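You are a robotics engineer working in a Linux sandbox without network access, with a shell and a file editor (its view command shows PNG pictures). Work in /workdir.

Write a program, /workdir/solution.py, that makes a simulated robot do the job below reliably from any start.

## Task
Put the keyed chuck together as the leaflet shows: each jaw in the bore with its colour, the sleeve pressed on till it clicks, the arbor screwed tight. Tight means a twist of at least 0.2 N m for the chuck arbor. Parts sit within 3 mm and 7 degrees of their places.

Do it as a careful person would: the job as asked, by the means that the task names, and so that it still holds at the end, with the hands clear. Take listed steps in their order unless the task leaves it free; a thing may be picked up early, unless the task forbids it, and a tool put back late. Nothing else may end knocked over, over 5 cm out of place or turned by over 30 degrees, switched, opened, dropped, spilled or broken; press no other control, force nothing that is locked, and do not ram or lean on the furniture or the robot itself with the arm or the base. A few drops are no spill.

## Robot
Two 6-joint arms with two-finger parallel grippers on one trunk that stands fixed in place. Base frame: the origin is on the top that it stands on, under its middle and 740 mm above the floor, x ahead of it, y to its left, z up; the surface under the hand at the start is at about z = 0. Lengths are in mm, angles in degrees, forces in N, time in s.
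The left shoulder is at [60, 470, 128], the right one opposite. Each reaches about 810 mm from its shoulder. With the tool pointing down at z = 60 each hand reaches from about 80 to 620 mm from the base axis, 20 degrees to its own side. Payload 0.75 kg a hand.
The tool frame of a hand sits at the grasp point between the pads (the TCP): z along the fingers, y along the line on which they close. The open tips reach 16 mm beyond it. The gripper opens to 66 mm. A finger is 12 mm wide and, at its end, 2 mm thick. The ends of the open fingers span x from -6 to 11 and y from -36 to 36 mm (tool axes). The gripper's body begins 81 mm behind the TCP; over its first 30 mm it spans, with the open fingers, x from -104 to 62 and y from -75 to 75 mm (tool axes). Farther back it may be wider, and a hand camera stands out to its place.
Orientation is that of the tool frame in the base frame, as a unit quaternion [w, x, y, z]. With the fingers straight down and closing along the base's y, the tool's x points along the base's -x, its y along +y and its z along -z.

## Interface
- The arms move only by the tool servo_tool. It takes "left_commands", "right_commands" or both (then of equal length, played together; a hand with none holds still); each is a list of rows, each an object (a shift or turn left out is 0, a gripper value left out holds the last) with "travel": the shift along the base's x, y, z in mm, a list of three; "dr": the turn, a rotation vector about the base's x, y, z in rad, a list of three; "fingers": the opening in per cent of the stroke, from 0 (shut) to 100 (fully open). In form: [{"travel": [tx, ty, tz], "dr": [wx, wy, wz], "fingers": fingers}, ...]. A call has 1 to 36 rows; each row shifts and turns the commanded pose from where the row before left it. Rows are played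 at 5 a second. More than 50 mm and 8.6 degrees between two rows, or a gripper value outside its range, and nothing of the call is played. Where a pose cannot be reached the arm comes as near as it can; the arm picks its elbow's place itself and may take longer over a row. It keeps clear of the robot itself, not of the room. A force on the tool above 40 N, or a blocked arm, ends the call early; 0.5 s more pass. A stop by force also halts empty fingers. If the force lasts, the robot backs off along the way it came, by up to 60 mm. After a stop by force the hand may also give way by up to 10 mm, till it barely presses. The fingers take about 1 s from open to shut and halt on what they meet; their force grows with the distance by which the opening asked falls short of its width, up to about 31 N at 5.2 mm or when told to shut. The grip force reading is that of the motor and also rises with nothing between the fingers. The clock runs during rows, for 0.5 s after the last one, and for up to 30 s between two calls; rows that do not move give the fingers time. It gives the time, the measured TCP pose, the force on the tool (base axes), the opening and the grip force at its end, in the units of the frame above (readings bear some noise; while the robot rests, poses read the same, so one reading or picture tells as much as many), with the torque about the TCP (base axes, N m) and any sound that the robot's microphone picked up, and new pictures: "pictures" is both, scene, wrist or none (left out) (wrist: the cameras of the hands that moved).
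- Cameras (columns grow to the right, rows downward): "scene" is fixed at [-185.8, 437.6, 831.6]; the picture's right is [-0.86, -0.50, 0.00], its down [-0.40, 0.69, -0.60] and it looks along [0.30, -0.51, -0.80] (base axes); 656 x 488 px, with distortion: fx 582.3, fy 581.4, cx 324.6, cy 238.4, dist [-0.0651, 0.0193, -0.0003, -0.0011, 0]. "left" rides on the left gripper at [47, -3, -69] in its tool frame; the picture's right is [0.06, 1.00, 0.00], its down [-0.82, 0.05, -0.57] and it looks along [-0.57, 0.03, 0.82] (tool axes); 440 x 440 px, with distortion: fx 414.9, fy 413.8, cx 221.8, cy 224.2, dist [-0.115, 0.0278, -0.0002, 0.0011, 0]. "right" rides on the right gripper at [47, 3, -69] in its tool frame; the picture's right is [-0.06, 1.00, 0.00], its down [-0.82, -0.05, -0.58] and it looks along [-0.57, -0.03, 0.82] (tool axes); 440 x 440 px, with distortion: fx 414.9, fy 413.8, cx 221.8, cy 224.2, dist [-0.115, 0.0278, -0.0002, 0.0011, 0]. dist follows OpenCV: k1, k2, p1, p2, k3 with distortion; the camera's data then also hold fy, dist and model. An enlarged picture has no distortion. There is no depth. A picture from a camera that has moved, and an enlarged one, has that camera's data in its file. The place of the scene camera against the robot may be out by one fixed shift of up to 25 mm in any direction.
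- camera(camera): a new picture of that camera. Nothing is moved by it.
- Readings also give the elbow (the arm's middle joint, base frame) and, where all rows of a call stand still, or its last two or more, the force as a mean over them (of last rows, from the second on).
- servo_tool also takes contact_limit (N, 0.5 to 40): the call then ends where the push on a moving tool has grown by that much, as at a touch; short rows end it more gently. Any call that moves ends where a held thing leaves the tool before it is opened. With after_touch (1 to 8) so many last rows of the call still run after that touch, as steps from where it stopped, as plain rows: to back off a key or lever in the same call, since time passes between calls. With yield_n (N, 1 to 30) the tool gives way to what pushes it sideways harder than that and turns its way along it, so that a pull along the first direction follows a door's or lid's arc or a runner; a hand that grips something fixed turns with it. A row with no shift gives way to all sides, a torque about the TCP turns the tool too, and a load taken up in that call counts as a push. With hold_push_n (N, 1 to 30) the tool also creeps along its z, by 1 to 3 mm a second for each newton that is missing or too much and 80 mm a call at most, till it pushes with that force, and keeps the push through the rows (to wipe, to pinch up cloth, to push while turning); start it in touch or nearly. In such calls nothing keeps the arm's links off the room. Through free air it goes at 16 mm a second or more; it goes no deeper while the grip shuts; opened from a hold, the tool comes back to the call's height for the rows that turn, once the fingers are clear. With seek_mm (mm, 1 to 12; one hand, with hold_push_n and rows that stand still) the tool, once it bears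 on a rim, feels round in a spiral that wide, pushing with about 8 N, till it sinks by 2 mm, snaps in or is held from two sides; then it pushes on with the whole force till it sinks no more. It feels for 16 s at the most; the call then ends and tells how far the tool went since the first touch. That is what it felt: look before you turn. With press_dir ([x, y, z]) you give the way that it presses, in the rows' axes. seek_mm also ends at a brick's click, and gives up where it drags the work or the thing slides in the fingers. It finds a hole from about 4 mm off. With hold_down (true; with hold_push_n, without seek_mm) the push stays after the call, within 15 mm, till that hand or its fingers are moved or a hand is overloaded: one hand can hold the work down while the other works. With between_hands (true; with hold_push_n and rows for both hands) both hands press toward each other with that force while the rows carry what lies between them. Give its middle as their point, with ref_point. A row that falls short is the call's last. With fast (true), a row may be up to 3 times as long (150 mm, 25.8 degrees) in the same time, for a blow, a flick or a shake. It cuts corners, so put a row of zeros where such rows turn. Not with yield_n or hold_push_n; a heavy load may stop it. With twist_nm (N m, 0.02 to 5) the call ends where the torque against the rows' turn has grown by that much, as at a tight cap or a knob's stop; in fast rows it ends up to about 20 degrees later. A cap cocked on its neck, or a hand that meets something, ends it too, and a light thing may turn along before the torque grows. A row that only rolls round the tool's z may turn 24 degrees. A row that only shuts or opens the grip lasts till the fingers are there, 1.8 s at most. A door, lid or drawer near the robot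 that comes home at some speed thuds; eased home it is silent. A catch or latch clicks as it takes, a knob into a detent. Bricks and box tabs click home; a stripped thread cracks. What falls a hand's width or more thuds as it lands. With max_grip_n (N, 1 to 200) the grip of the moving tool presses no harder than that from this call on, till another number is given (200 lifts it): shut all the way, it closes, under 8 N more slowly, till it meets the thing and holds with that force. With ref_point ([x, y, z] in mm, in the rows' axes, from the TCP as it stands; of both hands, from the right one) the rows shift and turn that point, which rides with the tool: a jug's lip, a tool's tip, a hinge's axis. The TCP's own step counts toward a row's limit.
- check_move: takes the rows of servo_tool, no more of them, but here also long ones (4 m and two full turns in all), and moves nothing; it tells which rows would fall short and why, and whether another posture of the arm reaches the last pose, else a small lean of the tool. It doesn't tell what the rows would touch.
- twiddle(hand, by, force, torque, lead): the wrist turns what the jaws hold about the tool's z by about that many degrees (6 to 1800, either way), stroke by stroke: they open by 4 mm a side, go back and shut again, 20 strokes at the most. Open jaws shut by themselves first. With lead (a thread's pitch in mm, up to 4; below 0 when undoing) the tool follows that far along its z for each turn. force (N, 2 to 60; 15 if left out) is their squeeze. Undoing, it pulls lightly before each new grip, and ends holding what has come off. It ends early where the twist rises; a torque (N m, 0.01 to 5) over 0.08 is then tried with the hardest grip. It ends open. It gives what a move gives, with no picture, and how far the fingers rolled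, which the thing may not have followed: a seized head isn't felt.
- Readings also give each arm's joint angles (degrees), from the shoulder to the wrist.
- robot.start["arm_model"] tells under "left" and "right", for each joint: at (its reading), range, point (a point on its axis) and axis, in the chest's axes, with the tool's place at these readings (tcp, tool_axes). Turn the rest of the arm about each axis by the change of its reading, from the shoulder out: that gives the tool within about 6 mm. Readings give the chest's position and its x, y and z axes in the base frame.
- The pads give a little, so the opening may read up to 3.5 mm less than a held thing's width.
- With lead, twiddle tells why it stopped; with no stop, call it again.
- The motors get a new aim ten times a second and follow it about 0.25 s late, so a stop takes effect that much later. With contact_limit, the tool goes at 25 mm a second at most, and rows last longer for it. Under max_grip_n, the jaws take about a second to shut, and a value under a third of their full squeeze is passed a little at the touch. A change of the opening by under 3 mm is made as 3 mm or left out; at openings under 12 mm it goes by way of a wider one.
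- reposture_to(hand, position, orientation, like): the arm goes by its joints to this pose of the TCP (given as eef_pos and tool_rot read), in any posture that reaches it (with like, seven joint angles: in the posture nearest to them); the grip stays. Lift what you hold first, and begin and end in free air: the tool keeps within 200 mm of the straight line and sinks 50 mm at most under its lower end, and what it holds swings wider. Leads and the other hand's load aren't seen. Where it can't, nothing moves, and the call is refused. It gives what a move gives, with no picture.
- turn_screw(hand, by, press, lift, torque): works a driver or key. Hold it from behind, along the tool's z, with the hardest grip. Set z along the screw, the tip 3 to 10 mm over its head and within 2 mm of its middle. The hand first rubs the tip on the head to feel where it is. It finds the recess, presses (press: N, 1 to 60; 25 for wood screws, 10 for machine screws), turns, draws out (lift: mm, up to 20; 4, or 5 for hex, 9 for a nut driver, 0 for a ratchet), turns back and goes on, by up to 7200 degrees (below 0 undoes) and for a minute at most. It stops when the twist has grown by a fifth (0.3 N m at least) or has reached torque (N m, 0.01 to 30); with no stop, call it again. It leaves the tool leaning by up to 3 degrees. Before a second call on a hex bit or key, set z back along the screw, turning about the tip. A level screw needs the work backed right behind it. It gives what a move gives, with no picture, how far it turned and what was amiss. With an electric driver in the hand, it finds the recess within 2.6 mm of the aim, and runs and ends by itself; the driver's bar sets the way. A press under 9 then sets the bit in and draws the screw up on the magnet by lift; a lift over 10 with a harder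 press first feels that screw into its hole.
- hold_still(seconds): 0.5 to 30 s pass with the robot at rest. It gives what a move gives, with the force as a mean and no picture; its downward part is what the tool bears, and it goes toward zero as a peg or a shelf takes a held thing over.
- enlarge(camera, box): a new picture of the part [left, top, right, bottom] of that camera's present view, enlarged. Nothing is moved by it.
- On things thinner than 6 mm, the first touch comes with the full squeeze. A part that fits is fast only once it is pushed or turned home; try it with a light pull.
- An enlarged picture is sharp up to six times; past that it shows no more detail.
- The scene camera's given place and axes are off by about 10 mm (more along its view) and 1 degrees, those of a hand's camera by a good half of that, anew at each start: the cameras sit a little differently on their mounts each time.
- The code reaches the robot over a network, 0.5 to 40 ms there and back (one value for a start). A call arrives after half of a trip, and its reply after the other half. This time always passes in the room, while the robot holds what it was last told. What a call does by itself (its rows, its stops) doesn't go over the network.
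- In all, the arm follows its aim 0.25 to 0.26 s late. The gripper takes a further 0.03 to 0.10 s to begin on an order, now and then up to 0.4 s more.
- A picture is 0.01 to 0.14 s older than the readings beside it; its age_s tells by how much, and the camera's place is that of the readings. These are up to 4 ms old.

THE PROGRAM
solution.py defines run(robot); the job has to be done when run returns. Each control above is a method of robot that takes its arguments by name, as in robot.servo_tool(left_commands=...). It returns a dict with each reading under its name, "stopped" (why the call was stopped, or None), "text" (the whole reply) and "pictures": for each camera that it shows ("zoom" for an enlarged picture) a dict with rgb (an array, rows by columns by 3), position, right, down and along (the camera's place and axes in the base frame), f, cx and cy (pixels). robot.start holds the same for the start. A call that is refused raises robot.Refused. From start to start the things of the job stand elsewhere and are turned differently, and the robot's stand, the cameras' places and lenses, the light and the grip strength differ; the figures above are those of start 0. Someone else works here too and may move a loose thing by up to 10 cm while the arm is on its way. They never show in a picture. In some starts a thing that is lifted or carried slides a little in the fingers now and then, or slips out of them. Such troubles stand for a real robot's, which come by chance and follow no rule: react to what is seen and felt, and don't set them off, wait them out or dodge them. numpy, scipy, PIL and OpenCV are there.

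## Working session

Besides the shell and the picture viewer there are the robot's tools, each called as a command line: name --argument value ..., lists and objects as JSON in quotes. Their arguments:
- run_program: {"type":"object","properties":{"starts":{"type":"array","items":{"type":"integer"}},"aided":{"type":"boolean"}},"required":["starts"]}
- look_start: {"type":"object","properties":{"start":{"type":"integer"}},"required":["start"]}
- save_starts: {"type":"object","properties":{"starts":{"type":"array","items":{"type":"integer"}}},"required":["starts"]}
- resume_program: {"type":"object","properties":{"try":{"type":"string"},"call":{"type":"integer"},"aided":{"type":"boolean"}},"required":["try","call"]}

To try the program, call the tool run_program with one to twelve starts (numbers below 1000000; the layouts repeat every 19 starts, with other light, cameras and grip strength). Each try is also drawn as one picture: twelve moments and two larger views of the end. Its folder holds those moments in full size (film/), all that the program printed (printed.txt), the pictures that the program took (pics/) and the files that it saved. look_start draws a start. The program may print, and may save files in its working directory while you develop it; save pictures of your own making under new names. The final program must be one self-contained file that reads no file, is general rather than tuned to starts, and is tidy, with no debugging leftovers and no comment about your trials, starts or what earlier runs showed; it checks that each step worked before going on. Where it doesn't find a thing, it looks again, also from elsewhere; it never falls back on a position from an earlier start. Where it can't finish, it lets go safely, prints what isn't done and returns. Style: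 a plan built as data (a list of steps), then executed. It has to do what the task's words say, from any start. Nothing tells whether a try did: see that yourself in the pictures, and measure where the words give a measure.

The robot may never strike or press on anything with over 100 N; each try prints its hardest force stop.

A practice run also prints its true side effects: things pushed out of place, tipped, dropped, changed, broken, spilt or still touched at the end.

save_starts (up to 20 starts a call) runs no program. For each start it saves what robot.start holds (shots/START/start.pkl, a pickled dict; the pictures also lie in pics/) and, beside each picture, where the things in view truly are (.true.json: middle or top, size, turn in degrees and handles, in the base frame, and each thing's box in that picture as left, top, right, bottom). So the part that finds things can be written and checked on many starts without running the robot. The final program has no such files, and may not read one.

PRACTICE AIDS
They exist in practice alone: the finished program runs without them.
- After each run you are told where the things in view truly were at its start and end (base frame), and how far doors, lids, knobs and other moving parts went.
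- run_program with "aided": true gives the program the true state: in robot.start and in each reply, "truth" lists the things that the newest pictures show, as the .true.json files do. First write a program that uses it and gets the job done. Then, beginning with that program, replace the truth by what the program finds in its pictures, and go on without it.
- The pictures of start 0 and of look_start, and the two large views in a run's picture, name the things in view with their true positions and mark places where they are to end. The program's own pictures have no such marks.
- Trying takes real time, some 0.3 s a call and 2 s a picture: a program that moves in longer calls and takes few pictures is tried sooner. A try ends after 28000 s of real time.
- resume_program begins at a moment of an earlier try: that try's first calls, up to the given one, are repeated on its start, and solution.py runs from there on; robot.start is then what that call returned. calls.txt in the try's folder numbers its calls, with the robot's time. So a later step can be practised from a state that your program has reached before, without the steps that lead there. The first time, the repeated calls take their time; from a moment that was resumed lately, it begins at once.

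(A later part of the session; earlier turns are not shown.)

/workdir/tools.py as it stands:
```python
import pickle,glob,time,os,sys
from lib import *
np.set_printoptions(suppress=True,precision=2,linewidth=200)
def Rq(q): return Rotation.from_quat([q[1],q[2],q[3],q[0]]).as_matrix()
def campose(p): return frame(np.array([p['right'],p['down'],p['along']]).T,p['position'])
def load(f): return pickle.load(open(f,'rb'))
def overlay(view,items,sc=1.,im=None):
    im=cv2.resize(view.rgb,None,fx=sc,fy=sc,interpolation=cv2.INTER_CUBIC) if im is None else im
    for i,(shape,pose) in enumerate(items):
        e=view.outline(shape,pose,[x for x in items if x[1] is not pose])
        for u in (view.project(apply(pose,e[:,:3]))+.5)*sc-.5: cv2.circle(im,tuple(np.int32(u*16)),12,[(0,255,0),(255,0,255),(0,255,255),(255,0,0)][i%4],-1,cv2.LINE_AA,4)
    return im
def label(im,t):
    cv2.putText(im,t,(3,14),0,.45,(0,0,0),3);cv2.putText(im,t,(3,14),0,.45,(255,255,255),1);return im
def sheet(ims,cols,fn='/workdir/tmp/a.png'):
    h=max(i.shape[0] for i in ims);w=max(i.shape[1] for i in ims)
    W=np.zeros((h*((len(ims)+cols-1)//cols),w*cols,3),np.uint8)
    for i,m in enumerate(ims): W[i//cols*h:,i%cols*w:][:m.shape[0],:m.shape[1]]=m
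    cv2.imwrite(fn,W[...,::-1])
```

```bash
cd /workdir; sed -n 1,360p src/h_job.py
```

```text
# ---------------------------------------------------------------- the job

SCAN = [(205, 95), (85, 95), (85, 0), (205, 0), (205, -95), (85, -95)]
CLOSE_SCAN = [(260, 120), (170, 130), (70, 120), (70, 40), (170, 50), (260, 40), (260, -40), (170, -50), (70, -40), (70, -120), (170, -130),
              (260, -120)]


class Job:
    def __init__(self, robot):
        self.hands = {name: Hand(robot, name) for name in SIDES}
        self.calibration = Calibration({name: hand.model for name, hand in self.hands.items()})
        self.world, self.place, self.boards, self.overview, self.done = World(), None, {}, {}, set()

    # ------------------------------------------------------------ getting about

    def go(self, hand, pose, width=None):
        for other in self.hands.values():
            if other is not hand and other.side * other.pose[1, 3] < 370:
                self.park(other)
        hand.play(route(self.world, hand, pose, width))

    def park(self, hand):
        hand.play(route(self.world, hand, overhead(210, 410 * hand.side, 260, 10)), pace=45)

    def look_at(self, hand, target, distance, tilt, unlike=(), skip=()):
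        self.go(hand, viewpoint(self.world, hand, target, distance, tilt, unlike, skip), STROKE)
        if hand.width < STROKE - 5:
            hand.spread(STROKE)
        return hand.look()

    # ------------------------------------------------------------ finding things

    def survey(self):
        """Finds the fingers, the body, the boards and the leaflet, and learns the arms' errors."""
        for hand in self.hands.values():
            hand.play(hand.straight(shift(220, hand.pose[1, 3], 280) @ DOWN, overhead(210, 410 * hand.side, 260, 10), step=40), pace=45)
        for hand in self.hands.values():
            spots = ((110, 320), (195, 300), (195, 170), (100, 170), (190, 20))
            views = self.overview[hand.name] = self.sweep(hand, [(x, y * hand.side) for x, y in spots], 265)
            hand.eye, share = find_fingers([view.picture for view in views], hand.model.mount, hand.width)
            if share < .5:
                raise Trouble('the %s fingers were not made out' % hand.name)
            self.measure(hand)
            self.find_board(hand)
        for hand in self.hands.values():
            self.see_body(self.look_at(hand, apply(self.world.body, 55 * Z), 200, 24, (), [BODY]))
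        self.find_leaflet()

    def sweep(self, hand, spots, height):
        """Pictures from above those of the spots that the hand can get to."""
        views = []
        for x, y in spots:
            poses = np.array([overhead(x + aside, y, height + rise, lean)
                              for rise in (0, 35) for aside in (0, -25, 25, -50, 50) for lean in (35, 26, 16)])
            free = (hand.margin(hand.joints(poses)) > 1) & (self.world.hand_room(poses, hand.width) > 20)
            with contextlib.suppress(Trouble):
                if free.any():
                    self.go(hand, poses[free.argmax()])
                    views.append(hand.look())
        return views

    def measure(self, hand):
        """Learns an arm's errors from several looks at the body."""
        self.place, views = None, []
        if not any(self.see_body(view) is not None for view in self.overviews(hand.name)[::-1]):
            raise Trouble('the chuck body was not found')
        self.find_leaflet()
        for tilt in (24, 36, 24, 36):
            views.append(self.look_at(hand, apply(self.world.body, 55 * Z), 215, tilt, views, [BODY]))
            self.see_body(views[-1])

    def overviews(self, *names):
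        return [self.hands[name].place_view(view) for name in names for view in self.overview[name]]

    def find_leaflet(self):
        views = [view for view in self.overviews(*self.overview) if view.pose[0, 3] > 150]
        match = find_flat(views, LEAFLET, (200, 420, -220, 220), [], range(-130, -49, 2))
        self.world.fixed['leaflet'] = LEAFLET, match.pose

    def find_board(self, hand):
        """Finds the board on a hand's side, which serves as a further landmark."""
        shape, calibration = JAW_BOARD if hand.side > 0 else SLEEVE_BOARD, self.calibration
        board = find_flat(self.overviews(hand.name), shape, (0, 280, *sorted(hand.side * np.array([80, 360]))), [(BODY, self.world.body)])
        if board.share < .45:
            raise Trouble('the board on the %s was not found' % hand.name)
        place = calibration.new_place(board.pose)
        self.boards[hand.name + ' board'] = shape, place
        for view in self.overview[hand.name][:4]:
            hand.place_view(view)
            match = fit([view], shape, view.slide(shape, calibration.pose(place), 20, scales=np.arange(.96, 1.041, .01)), (1.5, 5))
            if match.share > .55:
                calibration.add(calibration.sighting(view, match, place))
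        self.update()

    def update(self):
        self.world.move_body(self.calibration.pose(self.place))
        self.world.fixed.update({name: (shape, self.calibration.pose(place)) for name, (shape, place) in self.boards.items()})

    def body_covers(self, view, pose):
        hand = view.hand
        return self.world.fitted(pose) + ([(hand.held.shape, view.grip @ hand.hold)] if hand.held else [])

    def see_body(self, view, search=True):
        """The body's pose as a view shows it, or None. What is seen also improves the arm's model."""
        world, calibration, covers, match = self.world, self.calibration, functools.partial(self.body_covers, view), None
        if self.place is not None:
            guess = view.slide(BODY, world.body, 14 if search else 6, covers(world.body))
            match = fit([view], BODY, world.body, (1.5, 4) if search else (.5, 1.2), covers(guess), guess=guess)
        if search and (match is None or match.share < .55 or match.count < 60):
            match = max(filter(None, (match, find_body(view, covers))), key=quality, default=None)
        if match is None or match.share < .45 or match.count < 60 or angle(match.pose[:3, 2], Z) > 12:
            return None
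        if self.place is None or calibration.surprise(calibration.sighting(view, match, self.place)) > 9:
            if not search:
                return None
            self.place = calibration.new_place(match.pose)
        calibration.add(calibration.sighting(view, match, self.place))
        self.update()
        view.hand.place_view(view)
        return fit([view], BODY, world.body, (.15, (.7, .7, .4)), covers(world.body), (4, 3, 2), slop=(.01, .05)).pose

    def seek_body(self, hand):
        """Looks for the body over the middle of the table, best with an empty hand."""
        for other in sorted(self.hands.values(), key=lambda other: (other.held is not None, other is not hand)):
            for y in (0, 70, -70):
                if any(self.see_body(view) is not None for view in self.sweep(other, [(170, y)], 250)):
                    return
        raise Trouble('the chuck body was not found')

    def sight_body(self, hand, goal):
        """Looks at the body with the hand turned as at a pose near it, from where it shows past the hand's load."""
        world, view, options = self.world, copy.copy(self.overview[hand.name][0]), []
        offsets = lattice(*[np.arange(-66, 67, 22)] * 2, (0, 20, 45, 70))
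        poses = np.array([shift(offset) @ goal for offset in offsets])
        free = (world.load_room(hand, poses, hand.width) > 9) & (hand.margin(hand.joints(poses)) > 0)
        for distance, k in sorted(zip(norm(offsets[free], axis=1) / 40, np.flatnonzero(free))):
            if options and min(options)[0] < distance - 6:
                break
            view.grip, view.pose, view.covers = poses[k], poses[k] @ hand.eye, [(fingers_shape(hand.width), poses[k])]
            options.append((distance - min(len(view.outline(BODY, world.body, self.body_covers(view, world.body))) / 40, 6), k))
        if not options:
            raise Trouble('no place from which the %s hand can see the chuck' % hand.name)
        self.go(hand, poses[min(options)[1]])
        view = hand.look()
        if hand.held:
            self.see_hold(hand, view)
        return self.see_body(view)

    def approach(self, hand, goal):
        """Makes sure of the body from near a pose given in its frame; tells whether it stands where it was thought to."""
        before = self.world.body
        if self.sight_body(hand, before @ goal) is None:
            self.seek_body(hand)
            return False
        return alike(self.world.body, before, 8, 4)

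    def scan(self, hand, middle, parts, spots=SCAN):
        """Looks for parts on the stretch of the table about y = middle: quickly for those that show clearly, then thoroughly."""
        world, box = self.world, (-70, 340, middle - 205, middle + 205)
        views = self.sweep(hand, [(x, middle + hand.side * y) for x, y in spots], 170)
        for known, floors, places, least in (([*world.fixed.values(), (BODY, world.body)], (0, 9), 4, .52), ([], FLOORS, 12, .33)):
            chart = Chart(views, box, 1.7, known)
            allowed = world.clearance(np.dstack([chart.grid, np.full(chart.grid.shape[:2], 25)]), JAW_BOARD, SLEEVE_BOARD, *world.parts) > 4
            for part in parts:
                if part.pose is None:
                    for other in world.parts:
                        if other.pose is not None and (known or other.shape is part.shape):
                            chart.forget(apply(other.pose, other.shape.points))
                    merit, covers = functools.partial(world.merit, part), world.things()
                    matches = find_part(chart, part.shape, ways_to_lie(part.shape, rests(part.kind, floors), 15), covers, merit, places, 7, allowed)
                    matches += [fit(views, part.shape, pose, (3, 2), covers, (5, 3, 2)) for pose in world.holders(part)]
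                    part.leads = [match.pose for match in sorted(matches, key=merit, reverse=True)[:3] if merit(match) > least]
                    part.pose = part.leads.pop(0) if part.leads else None

    def find_parts(self):
        for hand in self.hands.values():
            self.scan(hand, 245 * hand.side, [part for part in self.world.parts if part.side == hand.name])

    def nearer_hand(self, part, y):
        return self.hands[part.side if abs(y) < 110 else 'left' if y > 0 else 'right']

    def locate(self, part):
        """Makes sure of a part's pose; where it is not as expected, the table is searched."""
        stretches = sorted((245, 0, -245), key=lambda y: abs(y - part.last_y))
        for middle in (None, *stretches):
            if middle is not None:
                self.scan(self.nearer_hand(part, middle), middle, [part], CLOSE_SCAN)
            while part.pose is not None:
                if self.examine(self.nearer_hand(part, part.middle()[1]), part):
                    part.last_y, part.leads = part.middle()[1], []
                    return
                part.pose = part.leads.pop(0) if part.leads else None
        part.on_body = part.seat = free_seats(self.world, part)[0] if part.seat is None else part.seat
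        raise Trouble('the %s was not found on the table' % part.name)

    def examine(self, hand, part):
        """Takes two close looks at where a part is thought to be; tells whether it is there."""
        world, middle, views = self.world, part.middle(), []
        for tilt in (12, 36):
            views.append(self.look_at(hand, middle, 165, tilt, views, [part.shape]))
        covers, merit = world.things(part), functools.partial(world.merit, part)
        chart = Chart(views, (middle[0] - 55, middle[0] + 55, middle[1] - 55, middle[1] + 55), 1)
        near, floors = norm(chart.grid - middle[:2], axis=2) < 22, FLOORS[:2 + (norm((middle - world.body[:3, 3])[:2]) < 90)]
        matches = find_part(chart, part.shape, [[part.pose]], covers, merit, 1, 1, near)
        if part.kind == 'half' or max(map(merit, matches), default=0) < .6:
            matches += find_part(chart, part.shape, ways_to_lie(part.shape, rests(part.kind, floors), 12), covers, merit, 2, 10, near)
        matches = [match for match in matches if merit(match) > .42]
        if matches:
            part.pose = world.grounded(part, max(matches, key=merit).pose)
        return bool(matches)

    # ------------------------------------------------------------ taking a part

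    def pick(self, hand, part, grasp, grip):
        """Takes a part and lifts it."""
        hold = inv(grip) @ part.pose
        self.go(hand, grip @ shift(0, 0, -30), opening(grasp.width))
        hand.spread(opening(grasp.width))
        view, covers = hand.look(), self.world.things(part)
        match = fit([view], part.shape, part.pose, (1.5, 1.5), covers, (6, 4, 3, 2), slop=(.01, .05),
                    guess=view.slide(part.shape, part.pose, 16, covers))
        if quality(match) < .35 or gap(match.pose, part.pose)[0] > 8:
            raise Trouble('the %s is no longer where it was' % part.name)
        grip = hand.reachable(match.pose @ inv(hold))
        hand.play(hand.straight(grip @ shift(0, 0, -14)), pace=12)
        hand.settle(grip @ shift(0, 0, -14), within=1.5)
        hand.play(hand.straight(grip), pace=6)
        hand.settle(grip, within=1.1, weights=(1, 1, 1))
        hand.squeeze(part.force)
        if not grasp.width - 5 < hand.width < grasp.width + 2:
            hand.spread(opening(grasp.width))
            self.withdraw(hand)
            raise Trouble('the fingers did not close properly on the %s' % part.name)
        hold = inv(hand.pose) @ match.pose
        hand.take(part, grasp, shift(0, apply(inv(grip) @ match.pose, grasp.site)[1] - apply(hold, grasp.site)[1], 0) @ hold)
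        rise = part.pose[:3, 2] * 34 if part.kind in ('jaw', 'arbor') and part.pose[2, 2] > .9 else 22 * Z
        fitted, part.pose, part.on_body = part.on_body is not None, None, None
        if fitted:
            self.draw_back(hand)
        else:
            part.seat = None
            hand.play(hand.straight(hand.reachable(shift(rise) @ hand.pose)), pace=8)
        self.see_hold(hand, hand.look())

    def see_hold(self, hand, view):
        """Finds how the part lies between the fingers; one that has shifted there gets a new first hold."""
        part, view = hand.held, copy.copy(view)
        if hand.lost_hold():
            raise Trouble('the %s slipped out of the fingers' % part.name)
        view.covers = [*view.covers, (BODY, self.world.body), *self.world.fitted(self.world.body)]
        hold, found = fit_hold(view, part.shape, hand.first_hold, hand.hold), find_hold(view, part.shape, hand.hold, hand.grasp.site)
        clarity, rival = evidence(view, part.shape, hold), evidence(view, part.shape, found)
        if rival > max(1.15 * clarity + (1.5 if clarity < .75 * hand.clarity else 6), 9):
            hand.first_hold, hold, clarity = found, found, rival
        if clarity > 4:
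            hand.hold, hand.clarity = hold, clarity

    # ------------------------------------------------------------ bringing it to the chuck

    def present(self, hand, part):
        """Chooses a seat for the held part and brings the part before it; returns the part's spin."""
        world = self.world
        for _ in range(4):
            cost, [(seat, spin)] = seat_costs(world, hand, part, [hand.grasp._replace(pose=inv(hand.hold))], -1.4)
            if cost[0] >= NEVER / 9:
                raise Trouble('the %s cannot be fitted as it is held' % part.name)
            if self.approach(hand, seat @ part.way[0] @ spin @ inv(hand.hold)):
                break
        else:
            raise Trouble('the chuck body does not keep still')
        part.seat = seat
        self.go(hand, world.body @ seat @ part.way[0] @ spin @ inv(hand.hold))
        return spin

    def aim(self, hand, body, pose, within):
        """Brings the held part to a pose in the body's frame and looks; returns the body's pose as it shows from there."""
        goal = hand.reachable(body @ pose @ inv(hand.hold))
        if gap(goal, hand.pose)[0] > 4:
            hand.play(hand.straight(goal), pace=8)
        hand.settle(goal, hand.hold[:3, 3], within)
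        view = hand.look()
        self.see_hold(hand, view)
        seen = self.see_body(view, search=False)
        return body if seen is None else seen

    def slide_in(self, hand, near, home, force, short=2):
        """Moves the held part along a line in short steps, pushing where it is held up; tells whether it got through."""
        point, length = hand.hold[:3, 3], gap(near, home)[0]
        way = unit(apply(home, point) - apply(near, point))
        for gone in np.r_[np.arange(7, length - 2, 7), length]:
            goal = blend(near, home, gone / length)
            for push in (0, force / 2, force):
                hand.play(hand.straight(goal, step=3), pace=3, touching=True, push=(push * way, point))
                if hand.miss(goal, point) @ way < 2:
                    break
            else:
                break
        through = hand.miss(home, point) @ way < short
        hand.relax()
        return through

    def lower(self, hand, part):
        """Brings the held part onto its seat. If it shifts in the fingers on the way, it is drawn back and presented anew."""
        planned = None
        for nudge in ((0, 0), (0, 0), (0, 0), (1, 0), (-.5, .9), (-.5, -.9), (-1.4, 0), (.7, -1.2), (.7, 1.2)):
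            if planned is None or not alike(hand.hold, planned, 5, 7):
                self.draw_back(hand)
                spin, planned = self.present(hand, part), hand.hold
                far, near, home = (part.seat @ offset @ spin for offset in part.way)
                if part.kind == 'half' and any(half.on_body is not None for half in self.world.halves()):
                    home = home @ shift(max(overhang(inv(planned)) / 2 - 1, 0), 0, 0)
                body = self.aim(hand, self.world.body, far, 2)
            if alike(hand.hold, planned, 5, 7):
                body = self.aim(hand, body, near, 1.5)
            if alike(hand.hold, planned, 5, 7):
                start, goal = (hand.reachable(shift(*nudge, 0) @ body @ pose @ inv(hand.hold)) for pose in (near, home))
                hand.settle(start, hand.hold[:3, 3], part.play, weights=(1, 1, .3))
                through = self.slide_in(hand, start, goal, part.push, part.short)
                if through and part.kind in ('half', 'sleeve'):
                    hand.settle(goal, apply(hand.hold, 2 * part.shape.middle * Z), .8, weights=(1, 1, .3))
                self.see_hold(hand, hand.look())
                off = inv(body @ home) @ hand.pose @ hand.hold
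                if through and norm(off[:2, 3]) < 4.5 and off[2, 3] < part.short + 3 and angle(off[:3, 2], Z) < 9:
                    return
        raise Trouble('the %s does not go into its place' % part.name)

    def draw_back(self, hand):
        """Draws the held part clear of its seat, the way it came; one that sticks is let go where it is."""
        part = hand.held
        for offset in part.way[1::-1] if part.seat is not None else ():
            seat, here = self.world.body @ part.seat, (hand.pose @ hand.hold)[:3, 3]
            goal = hand.reachable(shift((seat @ offset)[:3, 3] - here) @ hand.pose)
            if norm(offset[:3, 3]) > norm(here - seat[:3, 3]) + 1 and not self.slide_in(hand, hand.pose, goal, 14, 8):
                part.on_body, part.fast = inv(self.world.body) @ hand.pose @ hand.hold, True
                self.let_go(hand)
                raise Trouble('the %s sticks in the chuck' % part.name)
        part.seat = None

    def let_go(self, hand):
        part, pose = hand.held, hand.pose @ hand.hold
        hand.spread(min(hand.grasp.width + (4.5 if part.kind == 'jaw' else 7), STROKE))
        hand.held, part.pose = None, pose
        self.withdraw(hand)

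    def withdraw(self, hand):
        """Draws the fingers back along themselves, as far as the arm reaches."""
        path = [np.clip(q, JOINT_LOW - 1, JOINT_HIGH + 1) for q in hand.straight(hand.pose @ shift(0, 0, -30))]
        hand.play([hand.q, *(q for q in path if hand.margin(q) > -1.5)], pace=10)

    def set_down(self, hand, places):
        """Lays the held part down in the best of these poses."""
        part, world = hand.held, self.world
        options = [reach_costs(world, hand, part, rest, [hand.grasp._replace(pose=inv(hand.hold))], -1.4) for rest in places]
        cost, grip = min(((cost[0], grips[0]) for cost, grips in options), key=lambda option: option[0])
        if cost >= NEVER / 9:
            raise Trouble('the %s cannot be laid down as it is held' % part.name)
        rest = grip @ hand.hold
        lift = shift(0, 0, 30 if part.kind in ('jaw', 'arbor') and rest[2, 2] > .9 else 14)
```

```bash
cd /workdir; sed -n 360,700p src/h_job.py
```

```text
        lift = shift(0, 0, 30 if part.kind in ('jaw', 'arbor') and rest[2, 2] > .9 else 14)
        self.go(hand, hand.reachable(lift @ grip))
        self.see_hold(hand, hand.look())
        grip = hand.reachable(rest @ inv(hand.hold))
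        hand.settle(hand.reachable(lift @ grip), hand.hold[:3, 3], 1.2)
        self.slide_in(hand, hand.pose, shift(0, 0, -1) @ grip, 3)
        self.let_go(hand)
        part.pose = rest

    def fetch(self, part):
        """Takes a loose part so that it can be fitted, by way of other resting places if need be; returns the hand."""
        for _ in range(5):
            self.locate(part)
            move = best_move(self.world, self.hands.values(), part)
            self.pick(move.hand, part, move.grasp, move.grip)
            if move.rest is None:
                return move.hand
            self.set_down(move.hand, [move.rest])
        raise Trouble('the %s does not come to lie so that it can be fitted' % part.name)

    def reject(self, part, fault):
        """Takes a badly fitted part off the chuck again."""
        self.done.discard(part.name)
        for hand in self.hands.values():
            hand.heard = ''
        move = min(takings(self.world, self.hands.values(), part), key=lambda move: move.cost)
        if move.cost < NEVER / 9:
            self.pick(move.hand, part, move.grasp, move.grip)
        raise Trouble('the %s %s' % (part.name, fault))

    def install(self, name):
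        """Brings a part onto its seat and makes sure of it there."""
        world, part = self.world, self.world.part(name)
        if part.on_body is None:
            if part.kind == 'half' and all(half.on_body is None for half in world.halves()):
                choose_nut_seats(world, self.hands)
            hand = self.fetch(part)
            self.lower(hand, part)
            part.on_body = part.seat
            self.let_go(hand)
        if not self.seated(part):
            self.reject(part, 'does not sit in its place')

    # ------------------------------------------------------------ work at the chuck

    def hand_at_chuck(self):
        return min(self.hands.values(), key=lambda hand: norm(hand.pose[:3, 3] - self.world.body[:3, 3]))

    def inspect(self, *parts):
        """Finds how parts sit on the chuck, and returns the views; a part that is not there has to be fetched anew."""
        world, hand, views = self.world, self.hand_at_chuck(), []
        world.move_body(world.body)
        target = np.mean([part.middle() for part in parts], 0)
        target[2] = apply(parts[0].pose, parts[0].shape.points)[:, 2].max() - 25 * (parts[0].kind == 'arbor')
        for tilt in (24, 40):
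            views.append(self.look_at(hand, target, 155, tilt, views, [part.shape for part in parts]))
            if self.see_body(views[-1]) is None and len(views) == 1:
                self.seek_body(hand)
                raise Trouble('the chuck body was not where it had been')
        views = [hand.place_view(view) for view in views]
        for part in parts:
            guesses = [part.pose] + [world.body @ part.seat @ offset for offset in STRAYS[part.kind]]
            matches = [fit(views, part.shape, guess, (4, 2.5), world.things(part), (6, 4, 3, 2)) for guess in guesses]
            match = max(matches, key=lambda match: quality(match) - (part.kind == 'half') * gap(match.pose, part.pose)[1] / 250)
            part.pose, part.on_body = match.pose, inv(world.body) @ match.pose
            if quality(match) < .3:
                part.pose, part.on_body, part.last_y = None, None, world.body[1, 3]
                self.done.discard(part.name)
                raise Trouble('the %s is not on the chuck' % part.name)
        return views

    def seated(self, part):
        """Whether a part sits well enough for the next step; a jaw or the ring that hangs is pressed down."""
        distance, degrees = {'jaw': (2.5, 7), 'half': (9, 20), 'sleeve': (11, 6), 'ring': (1.8, 5), 'arbor': (10, 7)}[part.kind]
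        for pressed in range(3):
            self.inspect(part)
            if part.astray()[0] < distance + .7 * pressed and part.astray()[1] < degrees:
                if part.kind in ('jaw', 'ring'):
                    part.on_body = part.seat
                return True
            if pressed == 2 or part.kind not in ('jaw', 'ring') or part.astray()[1] > 12 or norm((inv(part.seat) @ part.on_body)[:2, 3]) > 3:
                break
            self.press(part, 2 if part.kind == 'jaw' else 22, 8)
        return False

    def come_to(self, hand, pose, width):
        """Brings the empty fingers to a pose in the body's frame; returns the body's pose as it shows from there."""
        for _ in range(3):
            before = self.world.body
            self.go(hand, before @ pose @ shift(0, 0, -25), width)
            hand.spread(width)
            body = self.see_body(hand.look())
            if body is None and not self.approach(hand, pose @ shift(0, 0, -25)):
                continue
            if alike(self.world.body, before, 5, 4):
                if body is None:
                    body = self.world.body
                    self.go(hand, body @ pose @ shift(0, 0, -25))
                hand.play(hand.straight(body @ pose), pace=6)
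                hand.settle(body @ pose, within=1, weights=(1, 1, .7))
                return body
        raise Trouble('the chuck body does not keep still')

    def press(self, part, width, force):
        """Pushes on the top of a part on the chuck with both fingertips, ever harder, till it snaps or the force is reached."""
        world, hand = self.world, self.hand_at_chuck()
        top = part.seat @ shift(0, 0, apply(inv(part.seat) @ part.on_body, part.shape.points)[:, 2].max() + 6)
        poses = np.array([top @ turn(Z, spin) @ turn(Y, lean) @ DOWN @ shift(np.clip(-lean / 3, -5, 5), 0, -TIP)
                          for spin, lean in lattice(range(0, 360, 15), range(-40, 41, 5))])
        cost = 3 * (1 + poses[:, 2, 2]) + np.abs(hand.joints(world.body @ poses) - hand.q).max(1) / 90
        for trial in (shift(-10 * top[:3, 2]) @ poses, poses @ shift(0, 0, -25)):
            cost += pose_costs(world, hand, world.body @ trial, (width,), part, need=-1)
        if cost.min() >= NEVER / 9:
            raise Trouble('the %s cannot be pressed' % part.name)
        body = self.come_to(hand, poses[cost.argmin()], width)
        pose, way, hand.heard = body @ poses[cost.argmin()], -(body @ top)[:3, 2], ''
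        for push in np.r_[4, 4, 4, 4, np.arange(8, force + 1, 4)]:
            goal = shift(way * (-hand.miss(pose, TIP * Z) @ way)) @ pose
            if not hand.play([hand.joints(goal)], touching=True, push=(push * way, TIP * Z)) or 'snap' in hand.heard:
                break
        hand.relax()
        hand.play(hand.straight(pose), pace=6)
        return 'snap' in hand.heard

    def read_nut(self):
        """How the halves lie on the collar: the turn of their split, their gape across it and their slip along it.

        The split of a closed nut hardly shows, so it counts as turned off its seat only if two ways of seeing it agree.
        """
        world, halves = self.world, self.world.halves()
        views = self.inspect(*halves)
        for half in halves:
            if angle(half.on_body[:3, 2], Z) > 8 or half.on_body[2, 3] > COLLAR + 3:
                self.reject(half, 'does not lie on the collar')
        square = np.array([frame(half.seat[:3, :3], half.on_body[:3, 3]) for half in halves])
        by_fit = np.mean([heading((inv(half.seat) @ half.on_body)[:3, 0]) for half in halves])
        by_ends = max(round(by_fit) + np.arange(-14, 15),
                      key=lambda twist: split_support(views, world.body @ square @ turn(Z, twist), world.things(*halves)))
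        first, second = square @ turn(Z, (by_fit + by_ends) / 2 * (abs(by_fit - by_ends) < 2.8))
        gape, slip, _ = first[:3, :3].T @ (first - second)[:3, 3]
        return wrap(heading(first[:3, 0]), 180), max(gape, 0), slip

    def close_nut(self):
        """Brings the halves together round the jaws and turns their split to where the leaflet shows it."""
        halves = self.world.halves()
        if self.world.part('sleeve').on_body is not None:
            return
        for leeway in np.arange(8) / 4:
            yaw, gape, slip = self.read_nut()
            if abs(slip) > 4.2 and gape < 1:
                self.reject(halves[1], 'has slid past the other half')
            finished = abs(yaw) < 3.6 + leeway and np.hypot(gape, slip) < 1.2 + leeway
            if not finished:
                sweep = -yaw * (abs(yaw) >= 3.6 + leeway and abs(slip) < 1.7 + leeway)
                yaw += self.grip_nut(yaw, sweep, heading((gape + 1, slip)))
            for half in halves:
                half.seats = nut_seats(yaw)
                half.on_body = half.seat = min(half.seats, key=lambda seat: gap(seat, half.on_body)[1])
            if finished:
                return
        raise Trouble('the nut does not close')

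    def grip_nut(self, yaw, sweep, offset):
        """Turns the nut by up to `sweep` and returns that turn, or just closes the fingers to its width, aslant by `offset`.

        Under a firm grip the halves slide past each other, unless it is square to their split or along it.
        """
        def bias(azimuths):
            slant = wrap(azimuths - 90, 180)
            if sweep:
                return NEVER * (np.abs(np.abs(slant) - 47) < 36) + np.abs(slant) / 12
            return ((slant - np.clip(.8 * offset, -35, 35)) / 12) ** 2

        world, centre = self.world, shift(0, 0, COLLAR + 6) @ turn(Z, yaw)
        sweeps = [(sweep, 0), (sweep / 2, 6), (sweep / 4, 12)]
        hand, grips = best_orbit(world, self.hands, world.body @ centre, 12.5, (STROKE, 52), world.halves(), sweeps, bias)
        body = self.come_to(hand, centre @ grips[0], STROKE)
        if sweep:
            hand.squeeze(10)
            hand.play([hand.joints(body @ centre @ grip) for grip in grips[1:]], pace=20, touching=True, twist_nm=.4)
            hand.relax()
        else:
            hand.spread(48.4)
        hand.spread(62)
        self.withdraw(hand)
        return heading((grips[-1] @ inv(grips[0]))[:3, 0])

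    def click_sleeve(self):
        """Presses the sleeve on till it clicks."""
        sleeve = self.world.part('sleeve')
        clicked = any('snap' in hand.heard for hand in self.hands.values())
        for _ in range(3):
            clicked = clicked or self.press(sleeve, 38, 32)
            self.inspect(sleeve)
            if clicked or sleeve.astray()[1] > 5:
                break
        if sleeve.astray()[0] > (3.5 if clicked or sleeve.fast else 1):
            self.reject(sleeve, 'does not go home')
        if not clicked:
            print('the sleeve was pressed fully down, but no click was heard')
        sleeve.on_body = sleeve.seat

    def screw(self, turns):
        """Turns the arbor in, stroke by stroke, by so many turns or till it resists twice running; tells whether it did."""
        world, arbor, stops = self.world, self.world.part('arbor'), 0
        height = arbor.on_body[2, 3]
        hand, grips = best_orbit(world, self.hands, world.body @ shift(0, 0, height + 25), 9, (38, 26), [arbor],
                                 [(-sweep, 600 / sweep) for sweep in range(40, 171, 10)])
        sweep = abs(wrap(heading((grips[0] @ inv(grips[-1]))[:3, 0])))
        axis = self.come_to(hand, shift(0, 0, height + 25) @ grips[0], 38)
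        for stroke in range(1 + int(turns * 360 / sweep)):
            if stroke % 5 == 4 or stops:
                view = hand.look()
                match = fit([view], ARBOR, axis @ shift(0, 0, height), (.3, (2, 2, .7)), world.things(arbor), slop=(.01, .05))
                if quality(match) > .3:
                    axis = shift(*(match.pose - axis)[:2, 3], 0) @ axis
            poses = axis @ shift(0, 0, height + 25) @ grips
            hand.settle(poses[0], (0, 0, 9), 1.6, weights=(1, 1, .8))
            hand.squeeze(200)
            if not 22 < hand.width < 28:
                raise Trouble('the fingers did not close properly on the arbor')
            path = [hand.joints(pose) for pose in poses]
            hand.play(path[1:], pace=42, touching=True, push=(-3 * Z, 9 * Z), twist_nm=.33)
            stops = stops + 1 if 'torque' in (hand.reply['stopped'] or '') else 0
            reached = int(np.argmin([gap(pose, hand.pose)[1] for pose in poses]))
            height = max(height - PITCH * sweep / 360 * reached / (len(poses) - 1), arbor.seat[2, 3])
            arbor.on_body = shift(0, 0, height)
            hand.spread(38)
            hand.play(path[:max(reached, 1)][::-1], pace=42)
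            if stops == 2:
                break
        world.move_body(world.body)
        self.withdraw(hand)
        return stops == 2

    def tighten_arbor(self):
        """Screws the arbor down till it resists, or till the fingers have slipped on it at their hardest grip."""
        arbor, tight = self.world.part('arbor'), False
        for _ in range(6):
            self.inspect(arbor)
            if arbor.astray()[1] > 7:
                self.reject(arbor, 'stands askew')
            thread = max(arbor.on_body[2, 3] - arbor.seat[2, 3], 0)
            if thread < 1.5 and tight:
                return
            tight = self.screw(thread / PITCH + 1.3) or thread < 1.5
        raise Trouble('the arbor does not screw in')

    # ------------------------------------------------------------ after trouble

    def recover(self):
        """Leaves both hands empty and free, with what they held laid down."""
        for hand in self.hands.values():
            hand.balks.append(hand.q)
            hand.relax()
            part = hand.held
            if part and hand.lost_hold():
                hand.held, part.on_body, part.last_y = None, part.seat, hand.pose[1, 3]
            elif part:
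                self.draw_back(hand)
                self.put_away(hand)
            elif hand.reply[hand.name + '_grip_force'] > 4:
                hand.spread(min(hand.width + 12, STROKE))

    def put_away(self, hand):
        """Lays the held part down wherever it can go: in a holder, flat, or else just as it is held."""
        world, part = self.world, hand.held
        try:
            self.set_down(hand, resting_places(world, hand, part))
        except Trouble:
            if hand.held is None or hand.lost_hold():
                raise
            spot = world.free_spot(hand.side, part)
            poses = [turn(Y, lean) @ DOWN @ hand.hold for lean in range(-40, 41, 20)]
            self.set_down(hand, [shift(spot - (*apply(pose, part.shape.middle)[:2], apply(pose, part.shape.points)[:, 2].min())) @ pose for pose in poses])


# ---------------------------------------------------------------- the plan

Step = collections.namedtuple('Step', 'name action arguments relies_on', defaults=[(), None])

PLAN = [
    Step('survey of the table', Job.survey),
    Step('search for the parts', Job.find_parts),
    *(Step(name, Job.install, [name]) for name in ('red jaw', 'yellow jaw', 'blue jaw', 'first nut half', 'second nut half')),
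    Step('closing of the nut', Job.close_nut),
    Step('sleeve', Job.install, ['sleeve'], 'closing of the nut'),
    Step('click of the sleeve', Job.click_sleeve, (), 'closing of the nut'),
    Step('back ring', Job.install, ['back ring']),
    Step('arbor', Job.install, ['arbor']),
    Step('tightening of the arbor', Job.tighten_arbor),
]
TRIES = 7


def execute(job, robot):
    """Works off the plan; after trouble, it goes on with the first step that is not, or no longer, done."""
    setbacks = collections.Counter()
    while len(job.done) < len(PLAN) and max(setbacks.values(), default=0) < TRIES:
        step = next(step for step in PLAN if step.name not in job.done)
        try:
            step.action(job, *step.arguments)
            job.done.add(step.name)
        except (Trouble, robot.Refused) as trouble:
            print('%s: %s' % (step.name, trouble))
            setbacks[step.name] += 1
            job.done.discard(step.relies_on)
            for _ in range(3):
                with contextlib.suppress(Trouble, robot.Refused):
                    job.recover()
                    break


def run(robot):
    job = Job(robot)
    execute(job, robot)
    for hand in job.hands.values():
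        with contextlib.suppress(Trouble, robot.Refused):
            if hand.held:
                job.let_go(hand)
            job.park(hand)
    missing = [step.name for step in PLAN if step.name not in job.done]
    print('not done: ' + ', '.join(missing) if missing else 'the chuck is assembled')
```

```bash
cd /workdir; cat build.py full.py devrun.py; python build.py x; wc solution.py
```

```text
import glob,sys
src=''.join(open(f).read() for f in sorted(glob.glob('/workdir/src/[a-z]_*.py')))
open('/workdir/lib.py','w').write(src)
if len(sys.argv)>1: open('/workdir/solution.py','w').write(src)
import sys; sys.path.insert(0,'/workdir')
from devrun import *
@guard
def run(robot): lib.run(robot)
"dev wrapper: tracing, overlays, checkpoints"
import sys,os,time,pickle,traceback,re
sys.path.insert(0,'/workdir')
import lib
from tools import *
T0=time.time()
class S: f=None;calls=0;nv=0;robot=None;truth=None;clock=0;job=None;cpu=0
def log(*a):
    print(f'[{S.calls} {S.clock:.0f}s]',*[f'{x:.2f}' if isinstance(x,float) else x for x in a],file=S.f,flush=True)
class Tap:
    def __init__(s,robot): s.r=robot;s.start=robot.start;s.Refused=robot.Refused
    def __getattr__(s,k):
        f=getattr(s.r,k)
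        def g(**kw):
            r=f(**kw);S.calls+=1;S.clock=r.get('clock',S.clock)
            if r.get('truth'): S.truth=r['truth']
            if k not in('camera','enlarge'):
                x=[l[:260] for l in r['text'].split('\n') if not re.match('(left_|right_|chest|clock|right joints|left joints|stops so far|stopped in)',l)]
                if x or r['stopped']: log('  !!',r['stopped'] or '',*x)
            return r
        return g
def tr(name,truth=None): return [t for t in (truth or S.truth or []) if name in t['name']]
def pp(p): return f'{p[:3,3].round(1)} t{angle(p[:3,2],Z):.0f}@{heading(p[:3,2]):.0f} x{heading(p[:3,0]):.0f}' if p is not None else 'None'
def gp(p): return f'{p[:3,3].round(1)} lean{angle(p[:3,2],-Z):.0f}@{heading(-p[:3,2]):.0f} y{heading(p[:3,1]):.0f}'
def tb(t):
    b=tr('chuck body')
    if not b: return str(t['centre'])
    return f"{apply(turn(Z,-b[0]['yaw']),np.array(t['centre'])-np.r_[b[0]['centre'][:2],0]).round(1)} y{wrap(t['yaw']-b[0]['yaw']):.0f} t{t.get('tilt',0):.0f}"
def wrapm(cls,name,after=None,before=None):
    f=getattr(cls,name)
    def g(*a,**k):
        if before: before(*a,**k)
        r=f(*a,**k)
        if after: after(r,*a,**k)
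        return r
    setattr(cls,name,g)
def nm(shape):
    for n in('BODY','HALF','SLEEVE','RING','ARBOR','LEAFLET','JAW_BOARD','SLEEVE_BOARD'):
        v=getattr(lib,n)
        if v.reach==shape.reach and len(v.curves)==len(shape.curves): return n
    return 'JAW' if shape.skin else 'FING'
def keep(view,*a,**k):
    S.nv+=1;view.n=S.nv;view.call=S.calls
    pickle.dump(dict(pic=view.picture,q=view.q,hand=view.hand.name,width=view.width,pose=view.pose,grip=view.grip,truth=S.truth,call=S.calls),open(f'v{S.nv:03d}.pkl','wb'))
FITS=[];SENDS=[]
def fitted(m,views,shape,pose,*a,**k):
    who=sys._getframe(2).f_code.co_name
    if who.startswith('find') or who[0]=='<' or who=='scan': return
    note(m,views,shape,pose,who)
def note(m,views,shape,pose,who):
    d=apply(m.pose,shape.middle)-apply(pose,shape.middle)
    log(f'   fit {who} {nm(shape)} v{[v.n for v in views]} sh{m.share:.2f} p{m.paint:.2f} n{m.count} d{d.round(1)} r{np.degrees(rotvec(m.pose@inv(pose))).round(1)}')
    for v in views: FITS.append((v.n,nm(shape),inv(v.pose)@m.pose,who))
    pickle.dump(FITS,open('fits.pkl','wb'))
def found(ms,chart,shape,poses,covers,merit,*a,**k):
    views=chart.views
    log('   found',nm(shape),*[f'{merit(m):.2f} {apply(m.pose,shape.middle).round()} t{angle(m.pose[:3,2],Z):.0f};' for m in ms[:3]])
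    if ms:
        for v in views: FITS.append((v.n,nm(shape),inv(v.pose)@ms[0].pose,'find'))
        pickle.dump(FITS,open('fits.pkl','wb'))
def install():
    wrapm(lib.Hand,'look',keep);wrapm(lib,'fit',fitted);wrapm(lib,'find_part',found)
    wrapm(lib,'find_flat',lambda m,views,shape,*a:log('flat',nm(shape),m.share,pp(m.pose)))
    wrapm(lib,'find_fingers',lambda r,p,mount,w:log('fingers',r[1],step_of(r[0]@inv(mount))*[57,57,57,1,1,1]))
    wrapm(lib,'find_body',lambda m,v,*a:log('   find_body',v.n,m and f'{m.share:.2f} {pp(m.pose)}'))
    wrapm(lib.Calibration,'surprise',lambda r,*a:log('   surprise',r) if r>4 else 0)
    wrapm(lib.Calibration,'new_place',lambda r,c,p:log('   new place',r,pp(p)))
    def b(h,pose,point=(0,0,10),*a,**k): S.m0=h.miss(pose,point);S.c0=S.calls
    wrapm(lib.Hand,'settle',lambda r,h,pose,point=(0,0,10),*a,**k:log('   settle',S.m0.round(1),'->',h.miss(pose,point).round(1),f'{gap(pose,h.pose)[1]:.1f}deg in',S.calls-S.c0),b)
    wrapm(lib.Hand,'squeeze',lambda r,h,f:log('   squeezed',h.width,h.reply[h.name+'_grip_force'],gp(h.pose),'q',h.q.round()))
    for n in [n for n in vars(lib.Job) if n[0]!='_' and n not in('go','park','look_at','overviews','see_body','see_hold','find_leaflet','update','withdraw','nearer_hand','sweep','body_covers','sight_body','aim','present','approach','examine','slide_in')]:
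        wrapm(lib.Job,n,None,lambda j,*a,n=n,**k:log(n,*[getattr(x,'name','') for x in a],f'cpu{time.process_time():.0f}'))
    def sb(h,commands,*a,**k): S.q0=h.q.copy();S.u0=h.slack.copy()
    def sa(r,h,commands,*a,**k):
        if len(commands):
            SENDS.append(dict(h=h.name,q0=S.q0,u0=S.u0,cmd=np.array(commands),q=h.q.copy(),ok=r,who=sys._getframe(3).f_code.co_name,call=S.calls,J=np.delete(h.reply[h.name+'_joint angles'],2),P=lib.read_pose(h.reply,h.name),F=h.reply[h.name+'_contact_force'],T=h.reply[h.name+'_ft_torque']));pickle.dump(SENDS,open('sends.pkl','wb'))
    wrapm(lib.Hand,'send',sa,sb)
    wrapm(lib.Job,'slide_in',lambda r,j,h,near,home,f,*a:log('   slide_in',r,h.miss(home,h.hold[:3,3]).round(1),f'{gap(home,h.pose)[1]:.1f}deg'))
    def T(self,*a): Exception.__init__(self,*a);log('TROUBLE',*a)
    lib.Trouble.__init__=T
    def stepwrap(step):
        def action(job,*a):
            log('STEP',step.name,f'real{time.time()-T0:.0f}');checkpoint(job,str(S.calls));getattr(job,step.action.__name__)(*a)
        return step._replace(action=action)
    lib.PLAN[:]=[stepwrap(s) for s in lib.PLAN]
    def mv(m,w,hs,part,*a): log('   MOVE',f'{m.cost:.1f}',m.hand.name,gp(m.grip),'w',m.grasp.width,'rest',pp(m.rest),'from',pp(part.pose))
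    wrapm(lib,'best_move',mv)
    wrapm(lib,'choose_nut_seats',lambda r,w,h:log('   nut yaw',heading(w.halves()[0].seats[0][:3,0])))
    wrapm(lib,'best_orbit',lambda r,w,hs,c,*a:log('   orbit',r[0].name,gp(c@r[1][0]),'..',gp(c@r[1][-1])))
    wrapm(lib.Job,'inspect',lambda r,j,*ps,**k:[log('   ASTRAY',p.name,*map(float,p.astray()),pp(p.on_body),'true',*[tb(t) for t in tr(TN[p.name])]) for p in ps])
    wrapm(lib.Job,'read_nut',lambda r,j:log('   NUT',*map(float,r)))
    wrapm(lib.Job,'press',lambda r,*a:log('   pressed',r))
    wrapm(lib.Job,'screw',lambda r,*a:log('   screwed',r))
    wrapm(lib.Job,'__init__',lambda r,j,*a:setattr(S,'job',j))
def begin(robot):
    S.f=open('out.txt','w');S.truth=S.truth0=robot.start.get('truth');install();S.robot=Tap(robot);return S.robot
class P(pickle.Pickler):
    def persistent_id(s,o):
        if o is S.robot: return 'robot'
        for n in('BODY','HALF','SLEEVE','RING','ARBOR','LEAFLET','JAW_BOARD','SLEEVE_BOARD'):
            if o is getattr(lib,n): return n
    def reducer_override(s,o):
        if isinstance(o,lib.View): return mkview,({k:v for k,v in vars(o).items() if k not in('tone','facing','paints','hand')},),{'hand':o.hand}
        if isinstance(o,lib.Lathe): return lib.Lathe,(o.profile,o.cut)
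        return NotImplemented
def mkview(d):
    v=lib.View(d['picture'],d['pose']);v.__dict__.update(d);return v
class AnyGrasp:
    def __new__(c,*a): return lib.Grasp(*a) if len(a)==len(lib.Grasp._fields) else lib.Grasp(*[None]*len(lib.Grasp._fields))
class U(pickle.Unpickler):
    def find_class(s,m,n):
        if n=='Grasp': return AnyGrasp
        return super().find_class(m,n)
    def persistent_load(s,p): return S.robot if p=='robot' else getattr(lib,p)
def checkpoint(job,name):
    for vs in job.overview.values():
        for v in vs: v.__dict__.pop('facing',0);v.__dict__.pop('paints',0)
    P(open(f'ck_{name}.pkl','wb')).dump((job,S.calls,S.nv));log('CHECKPOINT',name)
def restore(path):
    job,S.calls,S.nv=U(open('/workdir/runs/'+path,'rb')).load()
    for old,new in zip(job.world.parts,lib.make_parts()):
        for k in('shape','grasps','way','force','spins','play','push','short'): setattr(old,k,getattr(new,k))
        for k,v in vars(new).items(): old.__dict__.setdefault(k,v)
    for h in job.hands.values(): h.read(S.robot.start)
    S.job=job
    return job
TN={'red jaw':'red chuck jaw','yellow jaw':'yellow chuck jaw','blue jaw':'blue chuck jaw','first nut half':'split nut half','second nut half':'split nut half','sleeve':'knurled sleeve','back ring':'back ring','arbor':'chuck arbor'}
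def seed(job,truth):
    "rough poses from the truth"
    for p in job.world.parts:
        t=tr(TN[p.name],truth)[-1 if 'second' in p.name else 0]
        b=tr('jaw board' if p.side=='left' else 'sleeve board',truth)[0];off=job.world.fixed[p.side+' board'][1][:2,3]-b['centre'][:2]
        R=turn(Z,t['yaw'])@turn(X,t['tilt'])
        p.pose=shift(np.r_[off,0]+t['centre'])@R@shift(-p.shape.middle)
def guard(f):
    def run(robot):
        try: f(begin(robot))
        except Exception:
            log(traceback.format_exc());print(traceback.format_exc()[-120:])
            if S.job: checkpoint(S.job,'fail')
        log('end real',time.time()-T0,'cpu',time.process_time())
    return run

def resume(path,robot):
    job=restore(path);J=lib.Job;lib.Job=lambda r:job
    for n,v in vars(J).items():
        if n[0]!='_': setattr(lib.Job,n,v)
    lib.run(robot)
  2188  14502 114872 solution.py
```

run_program --starts '[60,61]'

```text
start 60: the program ran to its end; ended at 1245 s after 551 calls; force stops 0; side effects: none; picture: runs/051_start60/film.png
truly, at the start (base frame, mm): chuck body on its stand middle [129.0, 21.0, 50.0], turned 116.0 degrees; red chuck jaw middle [169.0, 286.0, 36.0], turned -106.0 degrees; yellow chuck jaw middle [154.0, 233.0, 36.0], turned -106.0 degrees; blue chuck jaw middle [139.0, 180.0, 36.0], turned -106.0 degrees; split nut half middle [38.0, 264.0, 14.0], turned -25.0 degrees; split nut half middle [99.0, 194.0, 14.0], turned -30.0 degrees; back ring middle [77.0, -243.0, 20.0], turned -102.0 degrees; knurled sleeve middle [69.0, -167.0, 28.0], turned 163.0 degrees; chuck arbor middle [74.0, -325.0, 12.0], turned -131.0 degrees; chuck leaflet middle [367.0, 51.0, 133.0], turned -95.0 degrees; sleeve board middle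 [126.0, -204.0, 13.0], turned -102.0 degrees; jaw board middle [111.0, 246.0, 16.0], turned -106.0 degrees
truly, at the end (base frame, mm): chuck body on its stand middle [126.0, 22.0, 50.0], turned 113.0 degrees; back ring middle [127.0, 22.0, 99.0], turned -107.0 degrees; knurled sleeve middle [126.0, 22.0, 76.0], turned 138.0 degrees; chuck arbor middle [126.0, 22.0, 120.0], turned 108.0 degrees; jaw board middle [111.0, 246.0, 16.0], turned -106.0 degrees; sleeve board middle [126.0, -204.0, 13.0], turned -102.0 degrees; chuck leaflet middle [367.0, 51.0, 133.0], turned -95.0 degrees
the chuck is assembled

start 61: the program ran to its end; ended at 1115 s after 526 calls; force stops 0; side effects: none; picture: runs/051_start61/film.png
truly, at the start (base frame, mm): chuck body on its stand middle [160.0, 9.0, 50.0], turned 68.0 degrees; red chuck jaw middle [212.0, 291.0, 36.0], turned -85.0 degrees; yellow chuck jaw middle [217.0, 236.0, 36.0], turned -85.0 degrees; blue chuck jaw middle [222.0, 182.0, 36.0], turned -85.0 degrees; split nut half middle [164.0, 212.0, 14.0], turned -177.0 degrees; split nut half middle [106.0, 147.0, 14.0], turned -112.0 degrees; back ring middle [37.0, -238.0, 20.0], turned -97.0 degrees; knurled sleeve middle [133.0, -141.0, 28.0], turned -87.0 degrees; chuck arbor middle [55.0, -311.0, 14.0], turned -103.0 degrees; chuck leaflet middle [415.0, 40.0, 133.0], turned -94.0 degrees; jaw board middle [172.0, 232.0, 16.0], turned -85.0 degrees; sleeve board middle [83.0, -195.0, 13.0], turned -97.0 degrees
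truly, at the end (base frame, mm): chuck body on its stand middle [160.0, 9.0, 50.0], turned 68.0 degrees; back ring middle [161.0, 9.0, 99.0], turned -64.0 degrees; knurled sleeve middle [160.0, 9.0, 76.0], turned -44.0 degrees; chuck arbor middle [160.0, 9.0, 120.0], turned -97.0 degrees; jaw board middle [172.0, 232.0, 16.0], turned -85.0 degrees; sleeve board middle [83.0, -195.0, 13.0], turned -97.0 degrees; chuck leaflet middle [415.0, 40.0, 133.0], turned -94.0 degrees
the chuck is assembled
```

View /workdir/runs/051_start60/film.png

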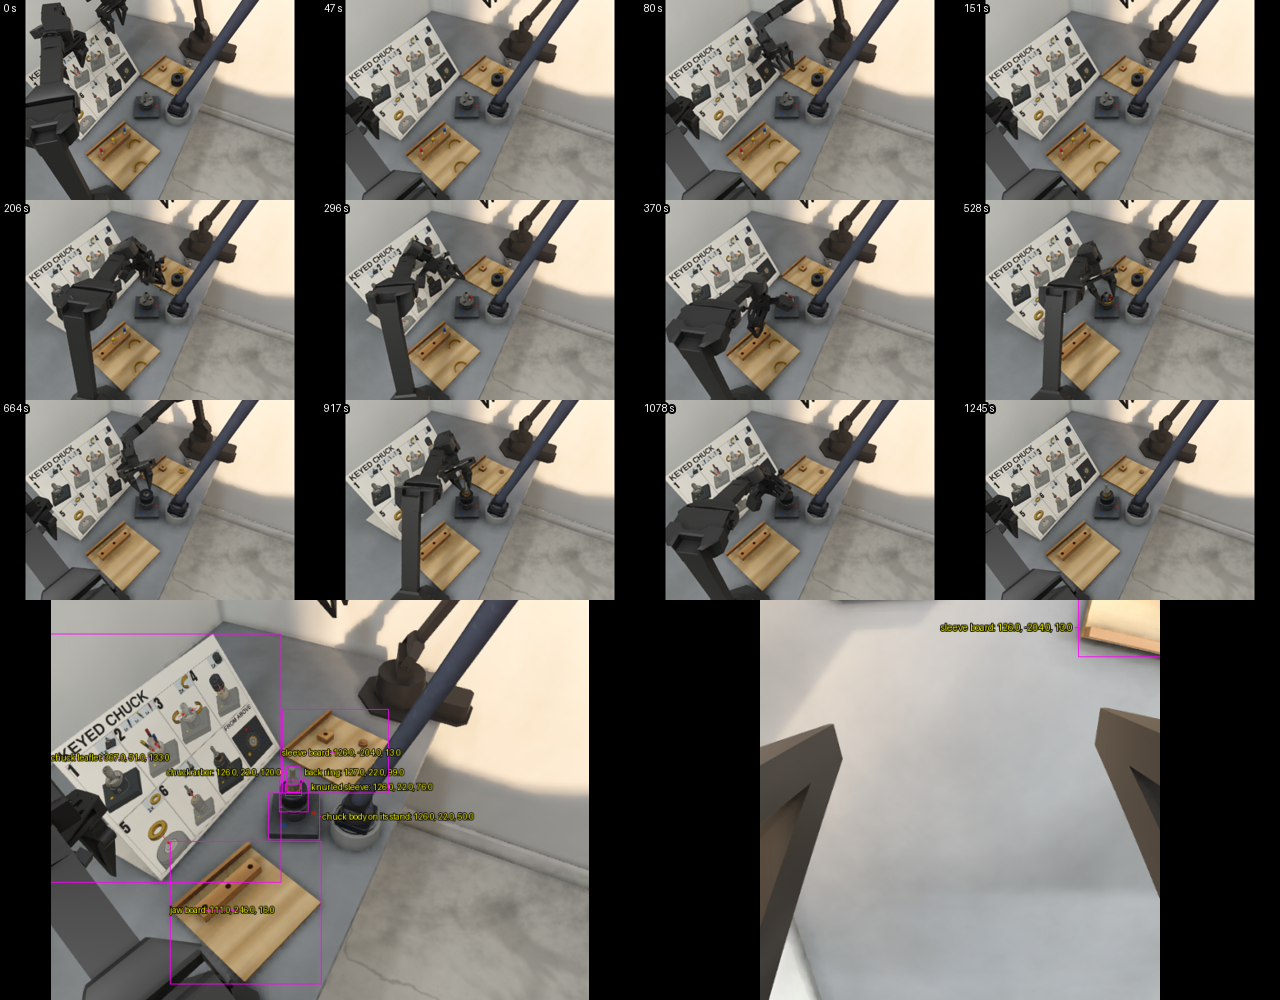

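```bash
cd /workdir; cp solution.py tmp/solution_v1.py; cp full.py solution.py; cat s; ls runs/051_start60; cat runs/051_start60/printed.txt | tail
```

```text
#!/bin/bash
# s RUN : key lines
for d in runs/$1*; do echo "== $d"; grep -n "${2:-STEP\|TROUBLE\|MOVE\|ASTRAY\|!!\|orbit\|nut yaw\|pressed\|screwed\|slide_in\|end real\|Error}" $d/out.txt | cut -c1-${W:-200}; done
calls.txt
film
film.png
pics
printed.txt
solution.py
the chuck is assembled
```

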